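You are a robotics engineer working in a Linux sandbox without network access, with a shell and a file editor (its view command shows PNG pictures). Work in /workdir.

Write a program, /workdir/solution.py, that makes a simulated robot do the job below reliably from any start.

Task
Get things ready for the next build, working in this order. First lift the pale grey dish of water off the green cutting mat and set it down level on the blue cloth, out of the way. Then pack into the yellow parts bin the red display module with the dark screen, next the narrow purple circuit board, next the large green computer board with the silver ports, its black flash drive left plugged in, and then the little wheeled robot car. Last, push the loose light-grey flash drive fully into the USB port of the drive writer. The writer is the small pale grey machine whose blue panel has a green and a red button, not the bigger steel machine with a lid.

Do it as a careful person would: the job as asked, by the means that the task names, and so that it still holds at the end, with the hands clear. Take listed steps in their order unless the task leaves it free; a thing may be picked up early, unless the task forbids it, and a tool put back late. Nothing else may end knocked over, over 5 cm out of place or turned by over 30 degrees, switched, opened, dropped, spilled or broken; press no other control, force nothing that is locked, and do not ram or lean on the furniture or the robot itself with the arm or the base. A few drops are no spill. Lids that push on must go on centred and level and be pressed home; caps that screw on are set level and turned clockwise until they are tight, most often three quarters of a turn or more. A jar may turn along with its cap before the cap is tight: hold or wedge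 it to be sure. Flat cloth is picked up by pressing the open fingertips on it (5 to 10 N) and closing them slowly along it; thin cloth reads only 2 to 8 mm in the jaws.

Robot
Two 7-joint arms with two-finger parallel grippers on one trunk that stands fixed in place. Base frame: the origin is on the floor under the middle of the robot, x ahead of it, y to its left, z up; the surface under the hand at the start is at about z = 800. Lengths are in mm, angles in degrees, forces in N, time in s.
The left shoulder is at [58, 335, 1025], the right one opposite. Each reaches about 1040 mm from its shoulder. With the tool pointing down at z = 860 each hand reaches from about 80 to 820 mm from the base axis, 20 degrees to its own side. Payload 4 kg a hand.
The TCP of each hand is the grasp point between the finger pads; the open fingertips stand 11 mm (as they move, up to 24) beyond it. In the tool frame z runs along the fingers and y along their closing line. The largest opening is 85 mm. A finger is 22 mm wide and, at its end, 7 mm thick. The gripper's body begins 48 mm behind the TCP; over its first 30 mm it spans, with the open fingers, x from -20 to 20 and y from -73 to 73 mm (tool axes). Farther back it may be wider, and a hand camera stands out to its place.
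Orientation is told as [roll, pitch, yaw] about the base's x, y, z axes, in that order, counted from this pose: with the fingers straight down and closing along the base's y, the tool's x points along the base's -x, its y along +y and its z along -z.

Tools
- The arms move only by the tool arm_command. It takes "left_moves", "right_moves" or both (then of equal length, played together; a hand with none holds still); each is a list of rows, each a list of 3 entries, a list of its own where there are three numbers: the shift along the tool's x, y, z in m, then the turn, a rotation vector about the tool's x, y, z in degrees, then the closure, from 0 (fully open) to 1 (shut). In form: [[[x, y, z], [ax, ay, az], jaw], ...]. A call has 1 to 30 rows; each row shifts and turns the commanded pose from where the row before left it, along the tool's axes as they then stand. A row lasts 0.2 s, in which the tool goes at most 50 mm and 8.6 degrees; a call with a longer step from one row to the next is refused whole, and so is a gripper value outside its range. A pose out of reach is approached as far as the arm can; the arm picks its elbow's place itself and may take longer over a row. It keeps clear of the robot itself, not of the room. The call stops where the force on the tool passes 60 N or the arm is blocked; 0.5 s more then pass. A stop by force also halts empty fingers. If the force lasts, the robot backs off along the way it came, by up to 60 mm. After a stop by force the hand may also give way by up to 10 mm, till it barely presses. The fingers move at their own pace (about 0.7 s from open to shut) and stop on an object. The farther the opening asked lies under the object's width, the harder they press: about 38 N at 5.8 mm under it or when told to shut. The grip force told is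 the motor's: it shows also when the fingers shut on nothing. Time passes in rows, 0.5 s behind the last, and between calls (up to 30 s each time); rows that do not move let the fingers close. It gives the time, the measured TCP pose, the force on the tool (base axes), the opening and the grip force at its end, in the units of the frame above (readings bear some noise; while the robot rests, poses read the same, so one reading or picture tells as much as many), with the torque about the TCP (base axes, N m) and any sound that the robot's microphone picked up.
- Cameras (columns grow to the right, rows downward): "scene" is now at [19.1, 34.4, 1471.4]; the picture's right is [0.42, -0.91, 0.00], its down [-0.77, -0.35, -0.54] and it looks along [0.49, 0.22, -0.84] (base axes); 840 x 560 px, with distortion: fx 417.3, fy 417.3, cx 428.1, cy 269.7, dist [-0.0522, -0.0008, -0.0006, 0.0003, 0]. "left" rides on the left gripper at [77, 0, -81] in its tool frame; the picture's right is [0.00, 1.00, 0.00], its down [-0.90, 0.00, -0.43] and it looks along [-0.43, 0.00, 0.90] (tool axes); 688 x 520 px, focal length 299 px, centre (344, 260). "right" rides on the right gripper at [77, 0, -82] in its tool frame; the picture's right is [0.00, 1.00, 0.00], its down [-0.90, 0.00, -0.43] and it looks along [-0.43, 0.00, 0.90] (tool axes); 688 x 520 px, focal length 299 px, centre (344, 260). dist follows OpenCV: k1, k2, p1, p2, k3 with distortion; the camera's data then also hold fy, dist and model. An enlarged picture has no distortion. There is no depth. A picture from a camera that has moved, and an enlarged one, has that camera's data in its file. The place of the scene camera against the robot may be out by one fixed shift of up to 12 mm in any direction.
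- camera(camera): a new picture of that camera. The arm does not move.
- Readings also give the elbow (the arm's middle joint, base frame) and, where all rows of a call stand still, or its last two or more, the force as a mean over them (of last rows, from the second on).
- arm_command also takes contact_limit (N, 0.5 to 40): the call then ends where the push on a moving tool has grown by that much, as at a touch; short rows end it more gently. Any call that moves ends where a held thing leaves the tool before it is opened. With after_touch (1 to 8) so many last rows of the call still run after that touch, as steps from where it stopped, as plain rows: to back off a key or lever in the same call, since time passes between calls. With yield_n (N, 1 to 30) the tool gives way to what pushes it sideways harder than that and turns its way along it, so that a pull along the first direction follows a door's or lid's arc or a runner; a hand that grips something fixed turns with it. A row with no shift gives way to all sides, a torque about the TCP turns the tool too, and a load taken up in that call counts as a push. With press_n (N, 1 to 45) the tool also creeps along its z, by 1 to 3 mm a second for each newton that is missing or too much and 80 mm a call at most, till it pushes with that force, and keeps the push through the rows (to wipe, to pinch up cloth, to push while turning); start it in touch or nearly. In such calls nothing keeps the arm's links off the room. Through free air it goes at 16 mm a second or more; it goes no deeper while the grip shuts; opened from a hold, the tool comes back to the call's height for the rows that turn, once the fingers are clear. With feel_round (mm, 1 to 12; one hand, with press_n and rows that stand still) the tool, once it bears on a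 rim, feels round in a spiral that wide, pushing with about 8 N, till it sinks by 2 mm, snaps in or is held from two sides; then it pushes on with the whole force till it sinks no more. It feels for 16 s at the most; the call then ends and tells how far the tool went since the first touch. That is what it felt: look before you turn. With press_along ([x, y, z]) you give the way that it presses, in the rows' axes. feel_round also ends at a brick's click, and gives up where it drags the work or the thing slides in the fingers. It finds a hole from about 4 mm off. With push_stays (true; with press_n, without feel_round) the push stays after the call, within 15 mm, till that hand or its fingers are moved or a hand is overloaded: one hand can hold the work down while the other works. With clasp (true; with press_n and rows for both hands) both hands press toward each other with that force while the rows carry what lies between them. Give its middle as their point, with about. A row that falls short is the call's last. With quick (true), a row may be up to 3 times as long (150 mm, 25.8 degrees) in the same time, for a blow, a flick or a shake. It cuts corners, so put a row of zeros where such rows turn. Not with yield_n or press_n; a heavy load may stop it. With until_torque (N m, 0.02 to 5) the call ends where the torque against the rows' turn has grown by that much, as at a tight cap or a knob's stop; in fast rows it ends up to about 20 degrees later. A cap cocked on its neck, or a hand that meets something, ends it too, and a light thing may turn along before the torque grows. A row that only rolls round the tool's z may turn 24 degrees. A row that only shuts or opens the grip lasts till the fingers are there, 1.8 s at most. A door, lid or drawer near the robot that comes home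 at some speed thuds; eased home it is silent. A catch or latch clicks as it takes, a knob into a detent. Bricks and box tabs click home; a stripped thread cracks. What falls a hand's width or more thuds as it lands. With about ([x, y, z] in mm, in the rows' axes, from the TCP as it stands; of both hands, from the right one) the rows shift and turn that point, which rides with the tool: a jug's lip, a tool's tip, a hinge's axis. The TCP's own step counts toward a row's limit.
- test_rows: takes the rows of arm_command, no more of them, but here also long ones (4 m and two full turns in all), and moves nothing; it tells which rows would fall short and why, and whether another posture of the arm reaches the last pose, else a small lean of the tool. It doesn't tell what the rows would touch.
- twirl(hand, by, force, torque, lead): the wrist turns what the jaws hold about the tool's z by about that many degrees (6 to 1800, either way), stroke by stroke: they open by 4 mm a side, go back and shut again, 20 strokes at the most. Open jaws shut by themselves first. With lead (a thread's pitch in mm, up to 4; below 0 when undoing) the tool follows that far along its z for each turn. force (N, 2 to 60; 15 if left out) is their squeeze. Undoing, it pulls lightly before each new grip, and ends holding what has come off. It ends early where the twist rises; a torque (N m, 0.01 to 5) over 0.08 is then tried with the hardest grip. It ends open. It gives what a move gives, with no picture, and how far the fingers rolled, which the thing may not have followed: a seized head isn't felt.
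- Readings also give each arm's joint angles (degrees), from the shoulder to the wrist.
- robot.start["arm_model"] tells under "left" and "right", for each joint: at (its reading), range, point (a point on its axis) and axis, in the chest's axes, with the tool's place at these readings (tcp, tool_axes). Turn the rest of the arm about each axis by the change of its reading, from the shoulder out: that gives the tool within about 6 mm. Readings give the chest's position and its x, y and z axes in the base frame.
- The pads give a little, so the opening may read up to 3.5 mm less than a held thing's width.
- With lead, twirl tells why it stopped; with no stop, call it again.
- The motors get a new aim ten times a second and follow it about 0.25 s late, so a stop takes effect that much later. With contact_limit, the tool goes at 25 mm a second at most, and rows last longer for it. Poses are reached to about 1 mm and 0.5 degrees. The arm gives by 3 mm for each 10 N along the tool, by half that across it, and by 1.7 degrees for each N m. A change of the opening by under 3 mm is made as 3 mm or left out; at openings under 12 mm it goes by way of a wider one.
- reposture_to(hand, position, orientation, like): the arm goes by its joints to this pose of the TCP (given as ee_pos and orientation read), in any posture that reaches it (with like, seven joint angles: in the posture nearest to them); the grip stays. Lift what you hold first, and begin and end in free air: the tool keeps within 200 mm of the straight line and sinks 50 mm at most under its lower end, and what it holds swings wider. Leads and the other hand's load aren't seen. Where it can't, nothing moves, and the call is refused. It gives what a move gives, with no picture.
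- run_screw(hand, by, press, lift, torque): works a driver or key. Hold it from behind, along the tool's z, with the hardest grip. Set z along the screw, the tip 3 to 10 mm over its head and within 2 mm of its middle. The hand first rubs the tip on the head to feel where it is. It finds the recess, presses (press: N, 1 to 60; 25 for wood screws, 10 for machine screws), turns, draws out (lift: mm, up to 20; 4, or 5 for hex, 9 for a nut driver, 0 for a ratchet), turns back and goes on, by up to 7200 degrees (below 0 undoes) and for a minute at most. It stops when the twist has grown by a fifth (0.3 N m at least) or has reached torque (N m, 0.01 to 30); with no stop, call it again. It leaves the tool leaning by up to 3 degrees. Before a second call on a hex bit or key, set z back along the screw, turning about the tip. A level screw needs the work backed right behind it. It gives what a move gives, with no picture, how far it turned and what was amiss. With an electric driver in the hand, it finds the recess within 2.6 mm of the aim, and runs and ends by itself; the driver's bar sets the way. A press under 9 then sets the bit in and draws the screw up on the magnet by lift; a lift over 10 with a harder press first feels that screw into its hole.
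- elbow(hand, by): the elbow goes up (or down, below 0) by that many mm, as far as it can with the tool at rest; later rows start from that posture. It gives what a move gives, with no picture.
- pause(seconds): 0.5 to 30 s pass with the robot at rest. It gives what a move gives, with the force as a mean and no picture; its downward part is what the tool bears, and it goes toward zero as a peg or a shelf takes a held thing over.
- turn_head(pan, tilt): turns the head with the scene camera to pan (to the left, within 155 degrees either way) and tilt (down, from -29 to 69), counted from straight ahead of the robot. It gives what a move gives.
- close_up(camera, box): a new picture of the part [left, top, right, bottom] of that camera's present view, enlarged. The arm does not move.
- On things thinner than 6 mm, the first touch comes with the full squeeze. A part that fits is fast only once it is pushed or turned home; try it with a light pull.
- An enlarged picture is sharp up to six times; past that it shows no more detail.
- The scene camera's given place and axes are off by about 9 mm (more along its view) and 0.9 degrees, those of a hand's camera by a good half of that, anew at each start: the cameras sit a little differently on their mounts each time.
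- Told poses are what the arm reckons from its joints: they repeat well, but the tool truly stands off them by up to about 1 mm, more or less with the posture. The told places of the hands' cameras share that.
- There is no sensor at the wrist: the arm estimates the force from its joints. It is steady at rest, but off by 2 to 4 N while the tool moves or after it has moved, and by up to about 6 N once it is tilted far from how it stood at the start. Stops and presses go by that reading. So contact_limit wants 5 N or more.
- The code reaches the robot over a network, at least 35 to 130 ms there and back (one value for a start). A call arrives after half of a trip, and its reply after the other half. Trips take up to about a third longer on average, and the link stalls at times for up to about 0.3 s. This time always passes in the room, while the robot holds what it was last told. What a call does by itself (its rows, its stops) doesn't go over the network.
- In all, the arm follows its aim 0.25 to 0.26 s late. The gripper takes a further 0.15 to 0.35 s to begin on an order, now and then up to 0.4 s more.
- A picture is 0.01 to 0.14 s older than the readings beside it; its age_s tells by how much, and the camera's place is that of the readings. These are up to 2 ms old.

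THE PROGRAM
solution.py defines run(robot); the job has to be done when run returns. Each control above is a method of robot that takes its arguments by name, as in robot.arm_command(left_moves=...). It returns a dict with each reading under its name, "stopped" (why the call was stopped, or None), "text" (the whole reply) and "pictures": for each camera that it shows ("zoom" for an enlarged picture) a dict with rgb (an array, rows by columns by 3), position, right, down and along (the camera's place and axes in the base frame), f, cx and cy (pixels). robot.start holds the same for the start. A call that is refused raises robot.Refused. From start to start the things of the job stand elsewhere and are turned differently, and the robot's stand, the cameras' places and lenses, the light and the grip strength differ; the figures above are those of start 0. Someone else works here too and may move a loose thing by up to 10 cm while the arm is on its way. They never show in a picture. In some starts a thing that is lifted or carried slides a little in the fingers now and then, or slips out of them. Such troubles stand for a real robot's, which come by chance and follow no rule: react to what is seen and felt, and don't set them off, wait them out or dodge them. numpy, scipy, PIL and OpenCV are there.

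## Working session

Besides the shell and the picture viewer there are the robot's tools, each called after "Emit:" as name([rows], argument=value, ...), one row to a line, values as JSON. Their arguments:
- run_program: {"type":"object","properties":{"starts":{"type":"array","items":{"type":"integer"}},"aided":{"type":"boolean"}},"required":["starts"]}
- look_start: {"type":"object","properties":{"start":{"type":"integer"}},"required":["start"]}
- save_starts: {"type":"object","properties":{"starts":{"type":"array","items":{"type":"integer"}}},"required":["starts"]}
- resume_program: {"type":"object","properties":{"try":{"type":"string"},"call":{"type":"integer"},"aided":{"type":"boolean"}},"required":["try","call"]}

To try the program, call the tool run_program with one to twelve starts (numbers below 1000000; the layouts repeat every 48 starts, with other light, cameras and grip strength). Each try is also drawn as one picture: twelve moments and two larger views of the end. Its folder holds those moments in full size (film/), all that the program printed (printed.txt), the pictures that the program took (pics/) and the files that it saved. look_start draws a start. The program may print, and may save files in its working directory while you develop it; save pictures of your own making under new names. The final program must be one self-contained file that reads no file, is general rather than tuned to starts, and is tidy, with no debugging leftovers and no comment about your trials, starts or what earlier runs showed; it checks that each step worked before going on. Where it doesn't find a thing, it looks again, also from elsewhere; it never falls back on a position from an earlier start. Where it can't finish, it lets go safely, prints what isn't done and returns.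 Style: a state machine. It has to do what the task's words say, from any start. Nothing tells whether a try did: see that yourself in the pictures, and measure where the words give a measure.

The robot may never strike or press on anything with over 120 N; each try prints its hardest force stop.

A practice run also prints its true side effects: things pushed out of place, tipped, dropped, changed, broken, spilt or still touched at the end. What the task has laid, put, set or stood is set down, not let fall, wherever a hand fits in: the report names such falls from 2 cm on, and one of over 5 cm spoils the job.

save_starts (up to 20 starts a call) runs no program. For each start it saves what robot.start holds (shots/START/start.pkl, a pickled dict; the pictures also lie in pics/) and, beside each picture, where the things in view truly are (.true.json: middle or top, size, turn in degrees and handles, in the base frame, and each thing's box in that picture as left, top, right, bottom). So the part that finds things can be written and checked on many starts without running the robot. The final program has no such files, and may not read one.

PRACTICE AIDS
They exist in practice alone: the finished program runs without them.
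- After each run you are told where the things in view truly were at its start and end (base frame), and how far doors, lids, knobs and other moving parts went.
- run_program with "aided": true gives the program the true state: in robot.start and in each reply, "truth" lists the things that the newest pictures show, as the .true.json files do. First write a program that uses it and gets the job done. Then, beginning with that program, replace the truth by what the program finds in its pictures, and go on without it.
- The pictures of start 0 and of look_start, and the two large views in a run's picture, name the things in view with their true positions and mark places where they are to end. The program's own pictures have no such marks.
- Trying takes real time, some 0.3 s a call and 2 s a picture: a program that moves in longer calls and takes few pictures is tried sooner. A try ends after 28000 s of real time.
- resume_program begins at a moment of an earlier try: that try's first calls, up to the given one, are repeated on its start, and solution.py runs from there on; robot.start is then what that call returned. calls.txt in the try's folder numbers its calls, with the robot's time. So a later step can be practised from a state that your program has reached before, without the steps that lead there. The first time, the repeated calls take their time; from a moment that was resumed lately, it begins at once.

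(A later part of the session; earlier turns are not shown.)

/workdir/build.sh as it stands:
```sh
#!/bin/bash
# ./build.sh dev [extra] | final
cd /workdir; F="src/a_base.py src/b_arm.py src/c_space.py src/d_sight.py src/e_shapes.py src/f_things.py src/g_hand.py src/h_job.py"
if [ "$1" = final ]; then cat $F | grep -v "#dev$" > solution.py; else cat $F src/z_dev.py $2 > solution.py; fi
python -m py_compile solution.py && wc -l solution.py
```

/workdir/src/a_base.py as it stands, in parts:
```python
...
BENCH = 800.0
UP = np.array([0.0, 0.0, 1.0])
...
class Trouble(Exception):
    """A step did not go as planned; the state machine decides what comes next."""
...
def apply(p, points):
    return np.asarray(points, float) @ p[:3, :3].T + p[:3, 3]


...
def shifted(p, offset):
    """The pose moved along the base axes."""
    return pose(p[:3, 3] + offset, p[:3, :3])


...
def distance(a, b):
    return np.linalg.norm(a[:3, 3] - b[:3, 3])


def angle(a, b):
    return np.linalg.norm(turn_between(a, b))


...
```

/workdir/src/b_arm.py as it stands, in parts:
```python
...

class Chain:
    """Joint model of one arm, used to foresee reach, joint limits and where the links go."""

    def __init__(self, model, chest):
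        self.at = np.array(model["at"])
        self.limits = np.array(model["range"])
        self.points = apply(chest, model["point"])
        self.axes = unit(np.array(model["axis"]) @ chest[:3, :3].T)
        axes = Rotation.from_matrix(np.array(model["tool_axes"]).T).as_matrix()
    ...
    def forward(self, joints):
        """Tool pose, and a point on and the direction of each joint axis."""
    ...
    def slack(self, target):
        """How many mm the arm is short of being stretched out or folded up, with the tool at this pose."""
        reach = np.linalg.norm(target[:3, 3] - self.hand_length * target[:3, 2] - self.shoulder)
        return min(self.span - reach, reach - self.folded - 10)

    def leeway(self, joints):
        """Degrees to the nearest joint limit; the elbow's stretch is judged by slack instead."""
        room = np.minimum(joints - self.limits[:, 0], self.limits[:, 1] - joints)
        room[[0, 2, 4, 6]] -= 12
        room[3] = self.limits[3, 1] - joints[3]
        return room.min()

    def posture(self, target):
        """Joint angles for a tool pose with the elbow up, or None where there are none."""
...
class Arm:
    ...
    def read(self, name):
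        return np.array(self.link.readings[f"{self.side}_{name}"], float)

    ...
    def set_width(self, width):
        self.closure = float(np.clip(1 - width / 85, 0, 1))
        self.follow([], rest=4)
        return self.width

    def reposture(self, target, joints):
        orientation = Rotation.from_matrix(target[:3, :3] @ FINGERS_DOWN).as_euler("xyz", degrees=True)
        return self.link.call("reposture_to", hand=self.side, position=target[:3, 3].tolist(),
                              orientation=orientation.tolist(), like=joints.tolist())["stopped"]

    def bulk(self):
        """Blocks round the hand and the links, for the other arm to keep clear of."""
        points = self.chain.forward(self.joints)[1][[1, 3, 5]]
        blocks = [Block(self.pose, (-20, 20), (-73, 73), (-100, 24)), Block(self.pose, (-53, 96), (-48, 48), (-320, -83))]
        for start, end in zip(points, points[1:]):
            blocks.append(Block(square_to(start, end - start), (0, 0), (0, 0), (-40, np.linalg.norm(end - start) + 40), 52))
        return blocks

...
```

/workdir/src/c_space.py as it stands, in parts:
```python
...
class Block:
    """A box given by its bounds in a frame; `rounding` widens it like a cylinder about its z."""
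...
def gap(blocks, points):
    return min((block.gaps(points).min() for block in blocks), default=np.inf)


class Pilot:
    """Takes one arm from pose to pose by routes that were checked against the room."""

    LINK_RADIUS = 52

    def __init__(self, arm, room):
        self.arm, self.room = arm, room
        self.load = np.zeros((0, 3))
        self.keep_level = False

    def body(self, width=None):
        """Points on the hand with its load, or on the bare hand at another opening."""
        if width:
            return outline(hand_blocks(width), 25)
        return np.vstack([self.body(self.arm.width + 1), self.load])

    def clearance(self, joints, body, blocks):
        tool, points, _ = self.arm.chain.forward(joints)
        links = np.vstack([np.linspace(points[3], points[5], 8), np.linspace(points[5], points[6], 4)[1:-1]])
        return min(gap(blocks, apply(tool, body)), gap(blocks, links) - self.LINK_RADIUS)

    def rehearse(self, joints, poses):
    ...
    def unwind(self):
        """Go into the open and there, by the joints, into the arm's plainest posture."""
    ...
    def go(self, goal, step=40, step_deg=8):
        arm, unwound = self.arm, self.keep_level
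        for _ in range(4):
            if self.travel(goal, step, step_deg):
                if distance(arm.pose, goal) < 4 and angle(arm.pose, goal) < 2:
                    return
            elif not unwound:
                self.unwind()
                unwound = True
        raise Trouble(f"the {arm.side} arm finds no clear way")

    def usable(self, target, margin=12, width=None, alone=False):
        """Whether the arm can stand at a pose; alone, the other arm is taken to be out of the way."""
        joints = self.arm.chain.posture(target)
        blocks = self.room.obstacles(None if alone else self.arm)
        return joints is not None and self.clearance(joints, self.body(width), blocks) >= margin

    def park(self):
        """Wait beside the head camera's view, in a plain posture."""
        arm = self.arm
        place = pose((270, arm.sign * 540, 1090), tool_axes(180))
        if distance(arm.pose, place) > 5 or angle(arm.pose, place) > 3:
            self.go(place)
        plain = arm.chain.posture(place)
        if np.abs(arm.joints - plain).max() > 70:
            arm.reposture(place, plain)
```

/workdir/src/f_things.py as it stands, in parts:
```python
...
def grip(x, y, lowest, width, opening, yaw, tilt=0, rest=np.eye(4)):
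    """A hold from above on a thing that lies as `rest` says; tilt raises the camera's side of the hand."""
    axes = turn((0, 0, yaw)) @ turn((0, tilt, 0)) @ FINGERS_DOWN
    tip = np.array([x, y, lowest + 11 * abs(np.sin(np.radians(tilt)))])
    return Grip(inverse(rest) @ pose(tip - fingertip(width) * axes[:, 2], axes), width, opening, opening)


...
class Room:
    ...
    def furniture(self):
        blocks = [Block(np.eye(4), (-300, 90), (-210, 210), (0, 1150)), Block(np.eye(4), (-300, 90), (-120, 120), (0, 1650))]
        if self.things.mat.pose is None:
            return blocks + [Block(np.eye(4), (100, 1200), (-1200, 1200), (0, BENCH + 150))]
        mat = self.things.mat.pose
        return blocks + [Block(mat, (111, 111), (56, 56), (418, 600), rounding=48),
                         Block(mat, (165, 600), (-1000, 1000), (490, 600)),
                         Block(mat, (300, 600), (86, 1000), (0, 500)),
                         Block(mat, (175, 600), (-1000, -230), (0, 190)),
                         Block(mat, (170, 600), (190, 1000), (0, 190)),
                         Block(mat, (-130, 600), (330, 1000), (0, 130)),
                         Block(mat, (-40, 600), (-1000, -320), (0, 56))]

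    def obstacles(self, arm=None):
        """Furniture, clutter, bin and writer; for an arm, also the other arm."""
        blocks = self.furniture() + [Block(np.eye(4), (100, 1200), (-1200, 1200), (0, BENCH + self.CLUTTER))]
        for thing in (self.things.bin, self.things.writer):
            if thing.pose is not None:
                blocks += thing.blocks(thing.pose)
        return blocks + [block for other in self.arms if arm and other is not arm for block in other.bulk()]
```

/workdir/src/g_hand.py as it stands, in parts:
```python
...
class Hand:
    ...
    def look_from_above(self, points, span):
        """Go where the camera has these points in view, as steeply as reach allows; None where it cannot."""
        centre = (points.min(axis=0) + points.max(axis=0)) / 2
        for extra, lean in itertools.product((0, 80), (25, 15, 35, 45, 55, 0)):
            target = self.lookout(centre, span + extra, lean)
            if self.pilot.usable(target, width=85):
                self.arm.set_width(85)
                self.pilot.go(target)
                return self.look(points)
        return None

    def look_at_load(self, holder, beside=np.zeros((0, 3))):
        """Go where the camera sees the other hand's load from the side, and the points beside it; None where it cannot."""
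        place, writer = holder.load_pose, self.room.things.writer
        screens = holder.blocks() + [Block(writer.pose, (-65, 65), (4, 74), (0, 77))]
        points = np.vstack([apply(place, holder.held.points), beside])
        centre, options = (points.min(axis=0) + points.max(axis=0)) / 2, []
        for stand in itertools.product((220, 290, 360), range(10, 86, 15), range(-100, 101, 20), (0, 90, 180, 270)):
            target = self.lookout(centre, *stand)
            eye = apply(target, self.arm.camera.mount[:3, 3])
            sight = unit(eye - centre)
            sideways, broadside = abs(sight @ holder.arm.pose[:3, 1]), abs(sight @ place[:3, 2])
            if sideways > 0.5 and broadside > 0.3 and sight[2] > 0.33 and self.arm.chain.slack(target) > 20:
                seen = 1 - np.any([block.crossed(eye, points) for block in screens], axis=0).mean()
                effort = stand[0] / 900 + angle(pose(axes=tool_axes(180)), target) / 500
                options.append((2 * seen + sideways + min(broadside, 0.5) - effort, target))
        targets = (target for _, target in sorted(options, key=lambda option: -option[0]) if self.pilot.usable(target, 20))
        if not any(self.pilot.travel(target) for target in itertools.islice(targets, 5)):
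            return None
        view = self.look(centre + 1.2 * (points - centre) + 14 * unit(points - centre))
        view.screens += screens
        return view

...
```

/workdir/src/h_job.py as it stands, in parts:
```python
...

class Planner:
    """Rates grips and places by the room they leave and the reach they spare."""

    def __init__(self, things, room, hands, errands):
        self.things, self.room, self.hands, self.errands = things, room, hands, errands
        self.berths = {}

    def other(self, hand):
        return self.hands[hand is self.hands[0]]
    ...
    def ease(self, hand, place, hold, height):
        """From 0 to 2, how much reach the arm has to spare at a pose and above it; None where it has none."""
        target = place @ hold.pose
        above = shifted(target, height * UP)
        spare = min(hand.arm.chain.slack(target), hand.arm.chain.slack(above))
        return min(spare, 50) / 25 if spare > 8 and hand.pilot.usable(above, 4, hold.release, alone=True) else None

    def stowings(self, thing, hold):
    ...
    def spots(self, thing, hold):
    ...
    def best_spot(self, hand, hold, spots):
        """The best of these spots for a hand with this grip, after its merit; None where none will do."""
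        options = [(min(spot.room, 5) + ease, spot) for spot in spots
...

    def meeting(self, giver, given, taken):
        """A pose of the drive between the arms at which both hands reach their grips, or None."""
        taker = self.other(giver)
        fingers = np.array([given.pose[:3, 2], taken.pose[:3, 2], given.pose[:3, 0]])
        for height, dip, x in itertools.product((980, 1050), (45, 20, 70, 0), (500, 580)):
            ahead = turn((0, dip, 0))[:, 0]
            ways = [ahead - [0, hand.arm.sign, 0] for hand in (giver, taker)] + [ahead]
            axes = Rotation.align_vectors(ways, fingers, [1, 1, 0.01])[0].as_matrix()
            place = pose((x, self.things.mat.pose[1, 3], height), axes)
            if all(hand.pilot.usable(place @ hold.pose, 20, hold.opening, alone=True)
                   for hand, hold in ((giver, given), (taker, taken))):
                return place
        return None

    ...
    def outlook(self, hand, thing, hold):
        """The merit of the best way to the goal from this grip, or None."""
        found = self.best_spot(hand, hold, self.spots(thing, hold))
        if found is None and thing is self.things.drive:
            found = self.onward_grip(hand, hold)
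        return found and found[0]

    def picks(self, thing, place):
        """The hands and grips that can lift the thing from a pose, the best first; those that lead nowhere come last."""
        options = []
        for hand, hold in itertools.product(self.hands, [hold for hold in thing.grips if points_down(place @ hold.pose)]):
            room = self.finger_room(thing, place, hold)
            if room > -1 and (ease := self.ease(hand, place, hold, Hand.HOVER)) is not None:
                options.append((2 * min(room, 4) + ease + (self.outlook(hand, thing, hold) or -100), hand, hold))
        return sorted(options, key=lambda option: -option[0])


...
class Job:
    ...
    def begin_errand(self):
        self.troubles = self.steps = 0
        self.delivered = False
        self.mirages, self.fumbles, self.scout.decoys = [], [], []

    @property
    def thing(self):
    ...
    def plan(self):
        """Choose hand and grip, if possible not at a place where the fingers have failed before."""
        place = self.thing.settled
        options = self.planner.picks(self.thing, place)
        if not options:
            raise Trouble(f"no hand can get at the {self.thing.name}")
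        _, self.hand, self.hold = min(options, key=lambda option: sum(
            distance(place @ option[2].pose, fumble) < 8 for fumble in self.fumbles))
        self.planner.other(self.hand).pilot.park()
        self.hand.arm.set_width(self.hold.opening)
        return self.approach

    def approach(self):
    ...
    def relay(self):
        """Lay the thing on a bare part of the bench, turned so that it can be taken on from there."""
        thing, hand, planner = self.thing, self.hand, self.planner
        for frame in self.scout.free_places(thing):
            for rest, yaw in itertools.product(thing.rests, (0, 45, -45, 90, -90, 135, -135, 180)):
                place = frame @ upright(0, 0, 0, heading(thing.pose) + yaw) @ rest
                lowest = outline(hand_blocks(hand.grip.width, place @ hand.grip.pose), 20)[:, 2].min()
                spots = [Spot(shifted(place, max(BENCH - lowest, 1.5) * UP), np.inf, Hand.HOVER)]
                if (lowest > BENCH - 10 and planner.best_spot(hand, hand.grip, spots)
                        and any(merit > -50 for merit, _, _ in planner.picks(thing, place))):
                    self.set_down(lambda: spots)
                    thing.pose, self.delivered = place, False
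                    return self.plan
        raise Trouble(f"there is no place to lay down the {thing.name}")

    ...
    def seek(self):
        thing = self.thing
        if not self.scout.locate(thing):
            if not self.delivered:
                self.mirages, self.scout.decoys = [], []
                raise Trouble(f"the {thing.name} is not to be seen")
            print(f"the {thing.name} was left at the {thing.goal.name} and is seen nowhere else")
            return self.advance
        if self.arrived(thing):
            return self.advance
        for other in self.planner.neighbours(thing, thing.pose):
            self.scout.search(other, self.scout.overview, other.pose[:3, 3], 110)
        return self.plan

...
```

```bash
cd /workdir && python - <<'E'
s=open('/workdir/src/c_space.py').read()
s=s.replace('''    LINK_RADIUS = 52

    def __init__(self, arm, room):
        self.arm, self.room = arm, room
        self.load = np.zeros((0, 3))
        self.keep_level = False
''','''    TRUNK = [Block(np.eye(4), (-300, 90), (-210, 210), (0, 1150)), Block(np.eye(4), (-300, 90), (-150, 150), (0, 1650))]

    def __init__(self, arm, room):
        self.arm, self.room = arm, room
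        self.load = np.zeros((0, 3))
        self.keep_level = False
        self.dead_ends = []
''')
s=s.replace('''        tool, points, _ = self.arm.chain.forward(joints)
        links =''','''        """The least gap to these blocks; near the trunk, where the arm keeps its links clear by itself, it is only narrow."""
        tool, points, _ = self.arm.chain.forward(joints)
        links =''')
s=s.replace('''        return min(gap(blocks, apply(tool, body)), gap(blocks, links) - self.LINK_RADIUS)
''','''        return min(gap(blocks + self.TRUNK, apply(tool, body)), gap(blocks, links) - LINK_RADIUS,
                   max(gap(self.TRUNK, links) - LINK_RADIUS, 6))
''')
s=s.replace('''                unwound = True
        raise Trouble(f"the {arm.side} arm finds no clear way")

    def usable(self, target, margin=12, width=None, alone=False):
        """Whether the arm can stand at a pose; alone, the other arm is taken to be out of the way."""
        joints = self.arm.chain.posture(target)
        blocks = self.room.obstacles(None if alone else self.arm)
        return joints is not None and self.clearance(joints, self.body(width), blocks) >= margin
''','''                unwound = True
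            else:
                break
        self.dead_ends.append(goal)
        raise Trouble(f"the {arm.side} arm finds no clear way")

    def comfort(self, target, margin=12, width=None, alone=False):
        """How far from its limits the arm stands at a pose, from 0 (it cannot) to 1; alone, the other arm is ignored."""
        chain = self.arm.chain
        joints = chain.posture(target)
        if (joints is None or any(distance(target, end) < 15 and angle(target, end) < 8 for end in self.dead_ends)
                or self.clearance(joints, self.body(width), self.room.obstacles(None if alone else self.arm)) < margin):
            return 0.0
        return min(chain.slack(target) / 50, chain.leeway(joints) / 15, 1.0)

    @property
    def wound_up(self):
        plain = self.arm.chain.posture(self.arm.pose)
        return plain is not None and np.abs(self.arm.joints - plain).max() > 70
''')
s=s.replace('''        plain = arm.chain.posture(place)
        if np.abs(arm.joints - plain).max() > 70:
            arm.reposture(place, plain)
''','''        if self.wound_up:
            arm.reposture(place, arm.chain.posture(place))
''')
open('/workdir/src/c_space.py','w').write(s)
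s=open('/workdir/src/b_arm.py').read()
s=s.replace("+ 40), 52))","+ 40), LINK_RADIUS))").replace('''class Chain:''','''LINK_RADIUS = 52


class Chain:''')
open('/workdir/src/b_arm.py','w').write(s)
s=open('/workdir/src/f_things.py').read()
a=s.index("        blocks = [Block(np.eye(4), (-300, 90)"); b=s.index("    def obstacles(")
s=s[:a]+'''        mat = self.things.mat.pose
        if mat is None:
            return [Block(np.eye(4), (100, 1200), (-1200, 1200), (0, BENCH + 150))]
        return [Block(mat, (111, 111), (56, 56), (418, 600), rounding=48),
                Block(mat, (165, 600), (-1000, 1000), (490, 600)),
                Block(mat, (300, 600), (86, 1000), (0, 500)),
                Block(mat, (175, 600), (-1000, -230), (0, 190)),
                Block(mat, (170, 600), (190, 1000), (0, 190)),
                Block(mat, (-130, 600), (330, 1000), (0, 130)),
                Block(mat, (-40, 600), (-1000, -320), (0, 56))]

'''+s[b:]
open('/workdir/src/f_things.py','w').write(s)
s=open('/workdir/src/g_hand.py').read()
s=s.replace("self.pilot.usable(target, 20))","self.pilot.comfort(target, 20) > 0.4)").replace("self.pilot.usable(target, width=85):","self.pilot.comfort(target, width=85) > 0.2:").replace("pilot.usable(","pilot.comfort(")
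open('/workdir/src/g_hand.py','w').write(s)
s=open('/workdir/src/h_job.py').read()
s=s.replace('''        """From 0 to 2, how much reach the arm has to spare at a pose and above it; None where it has none."""
        target = place @ hold.pose
        above = shifted(target, height * UP)
        spare = min(hand.arm.chain.slack(target), hand.arm.chain.slack(above))
        return min(spare, 50) / 25 if spare > 8 and hand.pilot.usable(above, 4, hold.release, alone=True) else None
''','''        """Up to 2, how easily the arm stands at a pose and above it; None where it cannot."""
        target = place @ hold.pose
        comfort = hand.arm.chain.slack(target) / 50
        if comfort > 0.15:
            comfort = min(comfort, hand.pilot.comfort(shifted(target, height * UP), 4, hold.release, alone=True))
        return 2 - 6 * (1 - comfort) ** 2 if comfort > 0.15 else None
''')
s=s.replace("hand.pilot.usable(place @ hold.pose, 20, hold.opening, alone=True)","hand.pilot.comfort(place @ hold.pose, 20, hold.opening, alone=True) > 0.5").replace("pilot.usable(","pilot.comfort(")
s=s.replace('''        self.hand.arm.set_width(self.hold.opening)
        return self.approach
''','''        if self.hand.pilot.wound_up:
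            self.hand.pilot.unwind()
        self.hand.arm.set_width(self.hold.opening)
        return self.approach
''')
s=s.replace('''        self.mirages, self.fumbles, self.scout.decoys = [], [], []

''','''        self.forget()

    def forget(self):
        """Give the places that were found wanting another chance."""
        self.mirages, self.fumbles, self.scout.decoys = [], [], []
        for hand in self.hands:
            hand.pilot.dead_ends = []

''')
s=s.replace('''                self.mirages, self.scout.decoys = [], []
''','''                self.forget()
''')
s=s.replace('''        if not options:
            raise Trouble(f"no hand''','''        if not options:
            self.forget()
            raise Trouble(f"no hand''')
s=s.replace("(self.outlook(hand, thing, hold) or -100), hand, hold))","self.outlook(hand, thing, hold), hand, hold))")
s=s.replace('''from this grip, or None."""
        found = self.best_spot(hand, hold, self.spots(thing, hold))''','''from this grip."""
        found = self.best_spot(hand, hold, self.spots(thing, hold))''').replace("        return found and found[0]\n","        return found[0] if found else NOWHERE\n")
s=s.replace("merit > -50","merit > NOWHERE / 2").replace('''class Planner:''','''NOWHERE = -100.0


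class Planner:''')
open('/workdir/src/h_job.py','w').write(s)
E
grep -n "usable" src/[a-h]*.py; ./mr
```

```text
0 ho 1 15s ;1 ho 2 19s ;2 ho 1 20s U l finish:;3 ho 1 26s ;4 ho 0 18s ;5 ho 0 19s ;6 ho 1 21s ;7 ho 1 23s U l plan:robot | ;8 ho 1 21s U l finish:;9 ho 0 16s U l plan:purpl | U l plan:robot | ;10 ho 1 18s U l finish:;11 ho 0 16s ;12 ho 1 18s ;13 ho 0 16s ;14 ho 2 23s U r finish:;15 ho 0 17s ;16 ho 0 17s ;17 ho 0 21s ;18 ho 2 25s U r hand_over | U r finish:;19 ho 1 24s U l finish:;20 ho 1 22s ;21 ho 0 18s ;22 ho 0 18s ;23 ho 1 21s U l plan:robot | U l finish:;24 ho 0 21s ;25 ho 1 17s ;26 ho 1 22s U l plan:green | U l finish:;27 ho 0 19s ;28 ho 2 22s ;29 ho 2 22s ;30 ho 0 18s ;31 ho 1 26s U r hand_over | ;32 ho 1 20s ;33 ho 0 18s ;34 ho 2 22s U r hand_over | ;35 ho 2 24s U r hand_over | ;36 ho 1 22s ;37 ho 2 24s U r finish:;38 ho 1 21s U l finish:;39 ho 2 24s U r finish:;40 ho 1 23s U r hand_over | U l finish:;41 ho 0 17s ;42 ho 1 18s ;43 ho 1 19s ;44 ho 0 15s ;45 ho 1 22s U l plan:purpl | U l plan:robot | ;46 ho 0 17s ;47 ho 0 17s U l plan:robot | 
```

```bash
cd /workdir && ./build.sh dev
```

```text
1951 solution.py
```

Emit:
run_program(starts=[4,35,50,51,53,55])

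```text
start 4: the program ran to its end; ended at 1273 s after 437 calls; force stops 0; side effects: none; picture: runs/018_start4/film.png
truly, at the start (base frame, mm): water dish middle [520.0, 195.0, 819.0], turned 0.0 degrees; screen cloth middle [327.0, 348.0, 801.0], its own corners [[211.0, 457.0, 801.0], [217.0, 239.0, 802.0], [437.0, 244.0, 801.0], [431.0, 461.0, 801.0]], 100% lying open; display module middle [636.0, 43.0, 809.0], turned -78.0 degrees; board bin top [312.0, -256.0, 804.0], turned -70.0 degrees; microcontroller board middle [589.0, 48.0, 814.0], turned -79.0 degrees; single-board computer middle [568.0, -14.0, 816.0], turned 62.0 degrees; robot car middle [671.0, 204.0, 818.0], turned -93.0 degrees; flash drive writer middle [856.0, 23.0, 839.0], turned -97.0 degrees; servo motor middle [495.0, 335.0, 813.0], turned -55.0 degrees; parts bin middle [312.0, -256.0, 862.0], turned -70.0 degrees; left robot wheel middle [614.0, 235.0, 822.0], turned to -0.0 degrees (shut 0.0, open 360.0); relay middle [565.0, 335.0, 809.0], turned -80.0 degrees; vice screw middle [520.0, 401.0, 822.0], turned to 0.0 degrees (shut 0.0, open 1800.0); touch sensor middle [557.0, 42.0, 808.0], turned -79.0 degrees; probe lead middle [472.0, -245.0, 815.0]; multimeter dial middle [527.0, -250.0, 839.0], turned to 0.0 degrees (shut 0.0, open 120.0)
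truly, at the end (base frame, mm): water dish middle [348.0, 324.0, 817.0], turned 12.0 degrees; screen cloth middle [327.0, 350.0, 801.0], its own corners [[210.0, 458.0, 801.0], [216.0, 240.0, 802.0], [436.0, 246.0, 801.0], [430.0, 464.0, 801.0]], 100% lying open; display module middle [370.0, -246.0, 807.0], turned -71.0 degrees; board bin top [312.0, -256.0, 804.0], turned -70.0 degrees; microcontroller board middle [248.0, -312.0, 811.0], turned -70.0 degrees; single-board computer middle [288.0, -248.0, 813.0], turned 19.0 degrees; robot car middle [324.0, -254.0, 833.0], turned -72.0 degrees; flash drive writer middle [856.0, 23.0, 839.0], turned -97.0 degrees; motor driver module middle [339.0, -287.0, 848.0], turned -72.0 degrees; flash drive middle [307.0, -300.0, 819.0], turned 19.0 degrees; board brush middle [520.0, -615.0, 817.0], turned -10.0 degrees; vice jaw middle [520.0, 443.0, 826.0], slid to 0.0 (shut 0.0, open 30.0); board vice middle [520.0, 470.0, 820.0], turned -90.0 degrees; lithium cell middle [530.0, -548.0, 812.0], turned -90.0 degrees; lithium cell middle [530.0, -514.0, 812.0], turned -90.0 degrees; parts bin middle [312.0, -256.0, 862.0], turned -70.0 degrees
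truly, parts that move: left robot wheel turns from 0 (shut) to 360 (open) degrees: -0 at the start, -0 to 2.1 on the way, 2 at the end; vice screw turns from 0 (shut) to 1800 (open) degrees: 0 at the start, 0 to 0 on the way, 0 at the end; multimeter dial turns from 0 (shut) to 120 (open) degrees: 0 at the start, 0 to 0 on the way, 0 at the end; vice jaw slides from 0 (shut) to 30 (open) mm: 0 at the start, 0 to 0 on the way, 0 at the end; task lamp arm turns from 0 (shut) to 50 (open) degrees: 0 at the start, 0 to 0 on the way, 0 at the end; robot power switch slides from 0 (shut) to 8 (open) mm: 0 at the start, 0 to 0 on the way, 0 at the end; right robot wheel turns from 0 (shut) to 360 (open) degrees: -0 at the start, -2.9 to -0 on the way, -2.9 at the end; wake key slides from 0 (shut) to 0 (open) mm: -0 at the start, -0 to -0 on the way, -0 at the end
grasp: the fingers did not get round the flash drive
align: the port cannot be reached with the drive as it is held
hand_over: the other hand got no hold of the flash drive
hand_over: the other hand got no hold of the flash drive
hand_over: the other hand got no hold of the flash drive
hand_over: the other hand got no hold of the flash drive
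hand_over: the other hand got no hold of the flash drive
hand_over: the other hand got no hold of the flash drive
hand_over: the other hand got no hold of the flash drive
hand_over: the other hand got no hold of the flash drive
hand_over: the right arm was stopped on its way: stopped in row 19 (right hand): the held thing left the tool; the commanded pose is now the measured one
not done: the flash drive is not at the drive writer

start 35: the program ran to its end; ended at 745 s after 321 calls; force stops 0; side effects: none; picture: runs/018_start35/film.png
truly, at the start (base frame, mm): water dish middle [570.0, 195.0, 819.0], turned 0.0 degrees; screen cloth middle [377.0, 348.0, 801.0], its own corners [[261.0, 457.0, 801.0], [267.0, 239.0, 802.0], [487.0, 244.0, 801.0], [481.0, 461.0, 801.0]], 100% lying open; display module middle [686.0, 43.0, 809.0], turned -78.0 degrees; board bin top [406.0, -131.0, 804.0], turned -175.0 degrees; microcontroller board middle [639.0, 48.0, 814.0], turned -79.0 degrees; single-board computer middle [618.0, -14.0, 816.0], turned 62.0 degrees; robot car middle [710.0, 175.0, 818.0], turned -93.0 degrees; flash drive writer middle [912.0, 12.0, 839.0], turned 97.0 degrees; parts bin middle [406.0, -131.0, 862.0], turned -175.0 degrees; probe lead middle [522.0, -245.0, 815.0]; multimeter dial middle [577.0, -250.0, 839.0], turned to 0.0 degrees (shut 0.0, open 120.0); multimeter middle [589.0, -250.0, 820.0], turned -90.0 degrees; ultrasonic distance sensor middle [647.0, -81.0, 818.0], turned -79.0 degrees; small lithium cell middle [635.0, -122.0, 805.0], turned -86.0 degrees; charger module middle [669.0, -109.0, 808.0], turned -108.0 degrees; flash drive middle [667.0, -39.0, 822.0], turned 62.0 degrees
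truly, at the end (base frame, mm): water dish middle [378.0, 341.0, 817.0], turned -99.0 degrees; screen cloth middle [377.0, 348.0, 801.0], its own corners [[261.0, 457.0, 801.0], [267.0, 239.0, 802.0], [487.0, 244.0, 801.0], [481.0, 462.0, 801.0]], 100% lying open; display module middle [401.0, -189.0, 807.0], turned -178.0 degrees; board bin top [406.0, -131.0, 804.0], turned -175.0 degrees; microcontroller board middle [428.0, -49.0, 811.0], turned 4.0 degrees; single-board computer middle [391.0, -114.0, 815.0], turned 95.0 degrees; robot car middle [406.0, -148.0, 831.0], turned -176.0 degrees; flash drive writer middle [912.0, 12.0, 839.0], turned 97.0 degrees; vice jaw middle [570.0, 443.0, 826.0], slid to 0.0 (shut 0.0, open 30.0); board brush middle [570.0, -615.0, 817.0], turned -10.0 degrees; board vice middle [570.0, 470.0, 820.0], turned -90.0 degrees; meter probe middle [522.0, -388.0, 805.0], turned -90.0 degrees; lithium cell middle [580.0, -548.0, 812.0], turned -90.0 degrees; lithium cell middle [580.0, -514.0, 812.0], turned -90.0 degrees; lithium cell middle [580.0, -480.0, 812.0], turned -90.0 degrees; cell tray middle [580.0, -515.0, 805.0], turned -90.0 degrees
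truly, parts that move: multimeter dial turns from 0 (shut) to 120 (open) degrees: 0 at the start, 0 to 0 on the way, 0 at the end; vice jaw slides from 0 (shut) to 30 (open) mm: 0 at the start, 0 to 0 on the way, 0 at the end; vice screw turns from 0 (shut) to 1800 (open) degrees: 0 at the start, 0 to 0 on the way, 0 at the end; left robot wheel turns from 0 (shut) to 360 (open) degrees: -0 at the start, -8 to 2 on the way, -6.4 at the end; task lamp arm turns from 0 (shut) to 50 (open) degrees: 0 at the start, 0 to 0 on the way, 0 at the end; robot power switch slides from 0 (shut) to 8 (open) mm: -0 at the start, -0 to -0 on the way, 0 at the end; right robot wheel turns from 0 (shut) to 360 (open) degrees: -0 at the start, -9.9 to -0 on the way, -9.9 at the end; wake key slides from 0 (shut) to 0 (open) mm: -0 at the start, -0 to -0 on the way, -0 at the end
deliver: the left arm was stopped on its way: stopped in row 5 (left hand): the held thing left the tool; the commanded pose is now the measured one
dispatch: the robot car has left the fingers
all done

start 50: the program ran to its end; ended at 559 s after 244 calls; force stops 0; side effects: spilled 12 ml or g; something was spilt; picture: runs/018_start50/film.png
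truly, at the start (base frame, mm): water dish middle [520.0, 195.0, 819.0], turned 0.0 degrees; screen cloth middle [327.0, 348.0, 801.0], its own corners [[211.0, 457.0, 801.0], [217.0, 239.0, 802.0], [437.0, 244.0, 801.0], [431.0, 462.0, 801.0]], 100% lying open; display module middle [636.0, 43.0, 809.0], turned -77.0 degrees; board bin top [310.0, -159.0, 804.0], turned 152.0 degrees; microcontroller board middle [589.0, 48.0, 814.0], turned -79.0 degrees; single-board computer middle [568.0, -14.0, 816.0], turned 62.0 degrees; robot car middle [660.0, 175.0, 818.0], turned -93.0 degrees; flash drive writer middle [861.0, 12.0, 839.0], turned 165.0 degrees; parts bin middle [310.0, -159.0, 862.0], turned 152.0 degrees; multimeter dial middle [527.0, -250.0, 839.0], turned to 0.0 degrees (shut 0.0, open 120.0); probe lead middle [472.0, -245.0, 815.0]; servo motor middle [495.0, 335.0, 813.0], turned -55.0 degrees; multimeter middle [539.0, -250.0, 820.0], turned -90.0 degrees; vice screw middle [520.0, 401.0, 822.0], turned to 0.0 degrees (shut 0.0, open 1800.0); relay middle [565.0, 335.0, 809.0], turned -80.0 degrees; ultrasonic distance sensor middle [598.0, -81.0, 818.0], turned -79.0 degrees
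truly, at the end (base frame, mm): water dish middle [327.0, 346.0, 817.0], turned -89.0 degrees; screen cloth middle [327.0, 348.0, 801.0], its own corners [[211.0, 457.0, 801.0], [217.0, 239.0, 802.0], [437.0, 244.0, 801.0], [431.0, 462.0, 801.0]], 100% lying open; display module middle [290.0, -215.0, 807.0], turned -28.0 degrees; board bin top [310.0, -159.0, 804.0], turned 152.0 degrees; microcontroller board middle [375.0, -102.0, 811.0], turned -29.0 degrees; single-board computer middle [303.0, -138.0, 813.0], turned 62.0 degrees; robot car middle [306.0, -173.0, 833.0], turned -29.0 degrees; flash drive writer middle [861.0, 12.0, 839.0], turned 165.0 degrees; board brush middle [520.0, -615.0, 817.0], turned -10.0 degrees; vice jaw middle [520.0, 443.0, 826.0], slid to 0.0 (shut 0.0, open 30.0); lithium cell middle [530.0, -548.0, 812.0], turned -90.0 degrees; board vice middle [520.0, 470.0, 820.0], turned -90.0 degrees; lithium cell middle [530.0, -514.0, 812.0], turned -90.0 degrees; meter probe middle [472.0, -388.0, 805.0], turned -90.0 degrees; lithium cell middle [530.0, -480.0, 812.0], turned -90.0 degrees; cell tray middle [530.0, -515.0, 805.0], turned -90.0 degrees
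truly, parts that move: multimeter dial turns from 0 (shut) to 120 (open) degrees: 0 at the start, 0 to 0 on the way, 0 at the end; vice screw turns from 0 (shut) to 1800 (open) degrees: 0 at the start, 0 to 0 on the way, 0 at the end; vice jaw slides from 0 (shut) to 30 (open) mm: 0 at the start, 0 to 0 on the way, 0 at the end; left robot wheel turns from 0 (shut) to 360 (open) degrees: -0 at the start, -0 to 1.9 on the way, -0 at the end; task lamp arm turns from 0 (shut) to 50 (open) degrees: 0 at the start, 0 to 0 on the way, 0 at the end; robot power switch slides from 0 (shut) to 8 (open) mm: 0 at the start, 0 to 0 on the way, 0 at the end; right robot wheel turns from 0 (shut) to 360 (open) degrees: -0 at the start, -1 to -0 on the way, -1 at the end; wake key slides from 0 (shut) to 0 (open) mm: -0 at the start, -0 to -0 on the way, -0 at the end
dispatch: the dish of water has left the fingers
dispatch: the purple circuit board has left the fingers
all done

start 51: the program ran to its end; ended at 494 s after 203 calls; force stops 0; side effects: none; picture: runs/018_start51/film.png
truly, at the start (base frame, mm): water dish middle [470.0, 245.0, 819.0], turned 0.0 degrees; screen cloth middle [277.0, 398.0, 801.0], its own corners [[161.0, 507.0, 801.0], [167.0, 289.0, 802.0], [387.0, 294.0, 801.0], [381.0, 511.0, 801.0]], 100% lying open; display module middle [586.0, 93.0, 809.0], turned -78.0 degrees; board bin top [266.0, -82.0, 804.0], turned -31.0 degrees; microcontroller board middle [539.0, 98.0, 814.0], turned -79.0 degrees; single-board computer middle [518.0, 36.0, 816.0], turned 62.0 degrees; robot car middle [594.0, 264.0, 818.0], turned -87.0 degrees; flash drive writer middle [820.0, -23.0, 839.0], turned -166.0 degrees; multimeter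 dial middle [477.0, -200.0, 839.0], turned to 0.0 degrees (shut 0.0, open 120.0); servo motor middle [445.0, 385.0, 813.0], turned -55.0 degrees; left robot wheel middle [535.0, 288.0, 822.0], turned to -0.0 degrees (shut 0.0, open 360.0); ultrasonic distance sensor middle [548.0, -31.0, 818.0], turned -79.0 degrees; relay middle [515.0, 385.0, 809.0], turned -80.0 degrees; small lithium cell middle [535.0, -72.0, 805.0], turned -86.0 degrees; vice screw middle [470.0, 451.0, 822.0], turned to 0.0 degrees (shut 0.0, open 1800.0); probe lead middle [422.0, -195.0, 815.0]
truly, at the end (base frame, mm): water dish middle [275.0, 397.0, 817.0], turned 0.0 degrees; screen cloth middle [277.0, 398.0, 801.0], its own corners [[161.0, 507.0, 801.0], [167.0, 289.0, 802.0], [387.0, 294.0, 801.0], [381.0, 512.0, 801.0]], 100% lying open; display module middle [307.0, -39.0, 807.0], turned -31.0 degrees; board bin top [266.0, -82.0, 804.0], turned -31.0 degrees; microcontroller board middle [200.0, -137.0, 811.0], turned -32.0 degrees; single-board computer middle [241.0, -92.0, 813.0], turned 57.0 degrees; robot car middle [275.0, -74.0, 833.0], turned -33.0 degrees; flash drive writer middle [820.0, -23.0, 839.0], turned -166.0 degrees; vice jaw middle [470.0, 493.0, 826.0], slid to 0.0 (shut 0.0, open 30.0); board brush middle [470.0, -565.0, 817.0], turned -10.0 degrees; board vice middle [470.0, 520.0, 820.0], turned -90.0 degrees; vice screw middle [470.0, 451.0, 822.0], turned to 0.0 degrees (shut 0.0, open 1800.0); lithium cell middle [480.0, -498.0, 812.0], turned -90.0 degrees; sponge middle [465.0, -645.0, 816.0]; lithium cell middle [480.0, -464.0, 812.0], turned -90.0 degrees; cell tray middle [480.0, -465.0, 805.0], turned -90.0 degrees
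truly, parts that move: multimeter dial turns from 0 (shut) to 120 (open) degrees: 0 at the start, 0 to 0 on the way, 0 at the end; left robot wheel turns from 0 (shut) to 360 (open) degrees: -0 at the start, -0 to 1.1 on the way, 0.9 at the end; vice screw turns from 0 (shut) to 1800 (open) degrees: 0 at the start, 0 to 0 on the way, 0 at the end; vice jaw slides from 0 (shut) to 30 (open) mm: 0 at the start, 0 to 0 on the way, 0 at the end; task lamp arm turns from 0 (shut) to 50 (open) degrees: 0 at the start, 0 to 0 on the way, 0 at the end; robot power switch slides from 0 (shut) to 8 (open) mm: 0 at the start, 0 to 0 on the way, 0 at the end; right robot wheel turns from 0 (shut) to 360 (open) degrees: -0 at the start, -0 to -0 on the way, -0 at the end; wake key slides from 0 (shut) to 0 (open) mm: -0 at the start, -0 to -0 on the way, -0 at the end
all done

start 53: the program ran to its end; ended at 412 s after 200 calls; force stops 0; side effects: none; picture: runs/018_start53/film.png
truly, at the start (base frame, mm): water dish middle [470.0, 145.0, 819.0], turned 0.0 degrees; screen cloth middle [277.0, 298.0, 801.0], its own corners [[161.0, 407.0, 801.0], [167.0, 189.0, 802.0], [387.0, 194.0, 801.0], [381.0, 411.0, 801.0]], 100% lying open; display module middle [586.0, -7.0, 809.0], turned -78.0 degrees; board bin top [290.0, -199.0, 804.0], turned -6.0 degrees; microcontroller board middle [539.0, -2.0, 814.0], turned -79.0 degrees; single-board computer middle [518.0, -64.0, 816.0], turned 62.0 degrees; robot car middle [601.0, 154.0, 818.0], turned -82.0 degrees; flash drive writer middle [855.0, 13.0, 839.0], turned -99.0 degrees; servo motor middle [445.0, 285.0, 813.0], turned -55.0 degrees; left robot wheel middle [540.0, 174.0, 822.0],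 turned to -0.0 degrees (shut 0.0, open 360.0); parts bin middle [290.0, -199.0, 862.0], turned -6.0 degrees; ultrasonic distance sensor middle [547.0, -131.0, 818.0], turned -79.0 degrees; relay middle [515.0, 285.0, 809.0], turned -80.0 degrees; multimeter dial middle [477.0, -300.0, 839.0], turned to 0.0 degrees (shut 0.0, open 120.0); vice screw middle [470.0, 351.0, 822.0], turned to 0.0 degrees (shut 0.0, open 1800.0); robot power switch middle [590.0, 205.0, 828.0], slid to 0.0 (shut 0.0, open 8.0)
truly, at the end (base frame, mm): water dish middle [470.0, 145.0, 819.0], turned 0.0 degrees; screen cloth middle [277.0, 298.0, 801.0], its own corners [[161.0, 407.0, 801.0], [167.0, 189.0, 802.0], [387.0, 194.0, 801.0], [381.0, 411.0, 801.0]], 100% lying open; display module middle [586.0, -7.0, 809.0], turned -78.0 degrees; board bin top [290.0, -199.0, 804.0], turned -6.0 degrees; microcontroller board middle [539.0, -2.0, 814.0], turned -79.0 degrees; single-board computer middle [518.0, -64.0, 816.0], turned 62.0 degrees; robot car middle [601.0, 154.0, 818.0], turned -82.0 degrees; flash drive writer middle [855.0, 13.0, 839.0], turned -99.0 degrees; meter probe middle [422.0, -438.0, 805.0], turned -90.0 degrees; lithium cell middle [480.0, -530.0, 812.0], turned -90.0 degrees; lithium cell middle [480.0, -564.0, 812.0], turned -90.0 degrees; lithium cell middle [480.0, -598.0, 812.0], turned -90.0 degrees; meter probe middle [452.0, -438.0, 805.0], turned -90.0 degrees; cell tray middle [480.0, -565.0, 805.0], turned -90.0 degrees; board brush middle [470.0, -665.0, 817.0], turned -10.0 degrees; vice jaw middle [470.0, 393.0, 826.0], slid to 0.0 (shut 0.0, open 30.0)
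truly, parts that move: left robot wheel turns from 0 (shut) to 360 (open) degrees: -0 at the start, -0 to -0 on the way, -0 at the end; multimeter dial turns from 0 (shut) to 120 (open) degrees: 0 at the start, 0 to 0 on the way, 0 at the end; vice screw turns from 0 (shut) to 1800 (open) degrees: 0 at the start, 0 to 0 on the way, 0 at the end; robot power switch slides from 0 (shut) to 8 (open) mm: 0 at the start, 0 to 0 on the way, 0 at the end; vice jaw slides from 0 (shut) to 30 (open) mm: 0 at the start, 0 to 0 on the way, 0 at the end; task lamp arm turns from 0 (shut) to 50 (open) degrees: 0 at the start, 0 to 0 on the way, 0 at the end; right robot wheel turns from 0 (shut) to 360 (open) degrees: -0 at the start, -0 to -0 on the way, -0 at the end
calibrate: too few marks to calibrate the cameras
calibrate: too few marks to calibrate the cameras
calibrate: too few marks to calibrate the cameras
calibrate: too few marks to calibrate the cameras
calibrate: too few marks to calibrate the cameras
calibrate: too few marks to calibrate the cameras
calibrate: too few marks to calibrate the cameras
calibrate: too few marks to calibrate the cameras
calibrate: too few marks to calibrate the cameras
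calibrate: too few marks to calibrate the cameras
calibrate: too few marks to calibrate the cameras
not done: the dish of water is not at the blue cloth
not done: the display module is not at the parts bin
not done: the purple circuit board is not at the parts bin
not done: the green computer board is not at the parts bin
not done: the robot car is not at the parts bin
not done: the flash drive is not at the drive writer

start 55: the program ran to its end; ended at 510 s after 207 calls; force stops 0; side effects: none; picture: runs/018_start55/film.png
truly, at the start (base frame, mm): water dish middle [531.0, 176.0, 819.0], turned -6.0 degrees; screen cloth middle [327.0, 298.0, 801.0], its own corners [[211.0, 407.0, 801.0], [217.0, 189.0, 802.0], [437.0, 194.0, 801.0], [431.0, 411.0, 801.0]], 100% lying open; display module middle [636.0, -7.0, 809.0], turned -78.0 degrees; board bin top [318.0, -183.0, 804.0], turned 165.0 degrees; microcontroller board middle [589.0, -2.0, 814.0], turned -79.0 degrees; single-board computer middle [568.0, -64.0, 816.0], turned 62.0 degrees; robot car middle [660.0, 125.0, 818.0], turned -93.0 degrees; flash drive writer middle [879.0, -6.0, 839.0], turned 4.0 degrees; parts bin middle [318.0, -183.0, 862.0], turned 165.0 degrees; ultrasonic distance sensor middle [597.0, -131.0, 818.0], turned -79.0 degrees; touch sensor middle [557.0, -8.0, 808.0], turned -79.0 degrees; flash drive middle [617.0, -89.0, 822.0], turned 62.0 degrees; perforated circuit board middle [591.0, -52.0, 809.0], turned -79.0 degrees; small lithium cell middle [585.0, -172.0, 805.0], turned -86.0 degrees; multimeter dial middle [527.0, -300.0, 839.0], turned to 0.0 degrees (shut 0.0, open 120.0); charger module middle [619.0, -159.0, 808.0], turned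 -108.0 degrees
truly, at the end (base frame, mm): water dish middle [327.0, 298.0, 817.0], turned 84.0 degrees; screen cloth middle [327.0, 298.0, 801.0], its own corners [[211.0, 407.0, 801.0], [217.0, 189.0, 802.0], [437.0, 194.0, 801.0], [431.0, 411.0, 801.0]], 100% lying open; display module middle [291.0, -235.0, 807.0], turned 165.0 degrees; board bin top [318.0, -183.0, 804.0], turned 165.0 degrees; microcontroller board middle [367.0, -114.0, 811.0], turned -15.0 degrees; single-board computer middle [339.0, -169.0, 813.0], turned -107.0 degrees; robot car middle [312.0, -195.0, 833.0], turned 163.0 degrees; flash drive writer middle [879.0, -6.0, 839.0], turned 4.0 degrees; meter probe middle [472.0, -438.0, 805.0], turned -90.0 degrees; lithium cell middle [530.0, -530.0, 812.0], turned -90.0 degrees; lithium cell middle [530.0, -564.0, 812.0], turned -90.0 degrees; meter probe middle [502.0, -438.0, 805.0], turned -90.0 degrees; lithium cell middle [530.0, -598.0, 812.0], turned -90.0 degrees; right robot wheel middle [321.0, -258.0, 829.0], turned to -1.6 degrees (shut 0.0, open 360.0); board brush middle [520.0, -665.0, 817.0], turned -10.0 degrees; cell tray middle [530.0, -565.0, 805.0], turned -90.0 degrees
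truly, parts that move: multimeter dial turns from 0 (shut) to 120 (open) degrees: 0 at the start, 0 to 0 on the way, 0 at the end; vice jaw slides from 0 (shut) to 30 (open) mm: 0 at the start, 0 to 0 on the way, 0 at the end; left robot wheel turns from 0 (shut) to 360 (open) degrees: -0 at the start, -0 to 2 on the way, 1.9 at the end; robot power switch slides from 0 (shut) to 8 (open) mm: 0 at the start, 0 to 0 on the way, 0 at the end; task lamp arm turns from 0 (shut) to 50 (open) degrees: 0 at the start, 0 to 0 on the way, 0 at the end; vice screw turns from 0 (shut) to 1800 (open) degrees: 0 at the start, 0 to 0 on the way, 0 at the end; wake key slides from 0 (shut) to 0 (open) mm: -0 at the start, -0 to -0 on the way, -0 at the end; test motor disc turns from 0 (shut) to 360 (open) degrees: -0 at the start, -0 to -0 on the way, -0 at the end
all done
```

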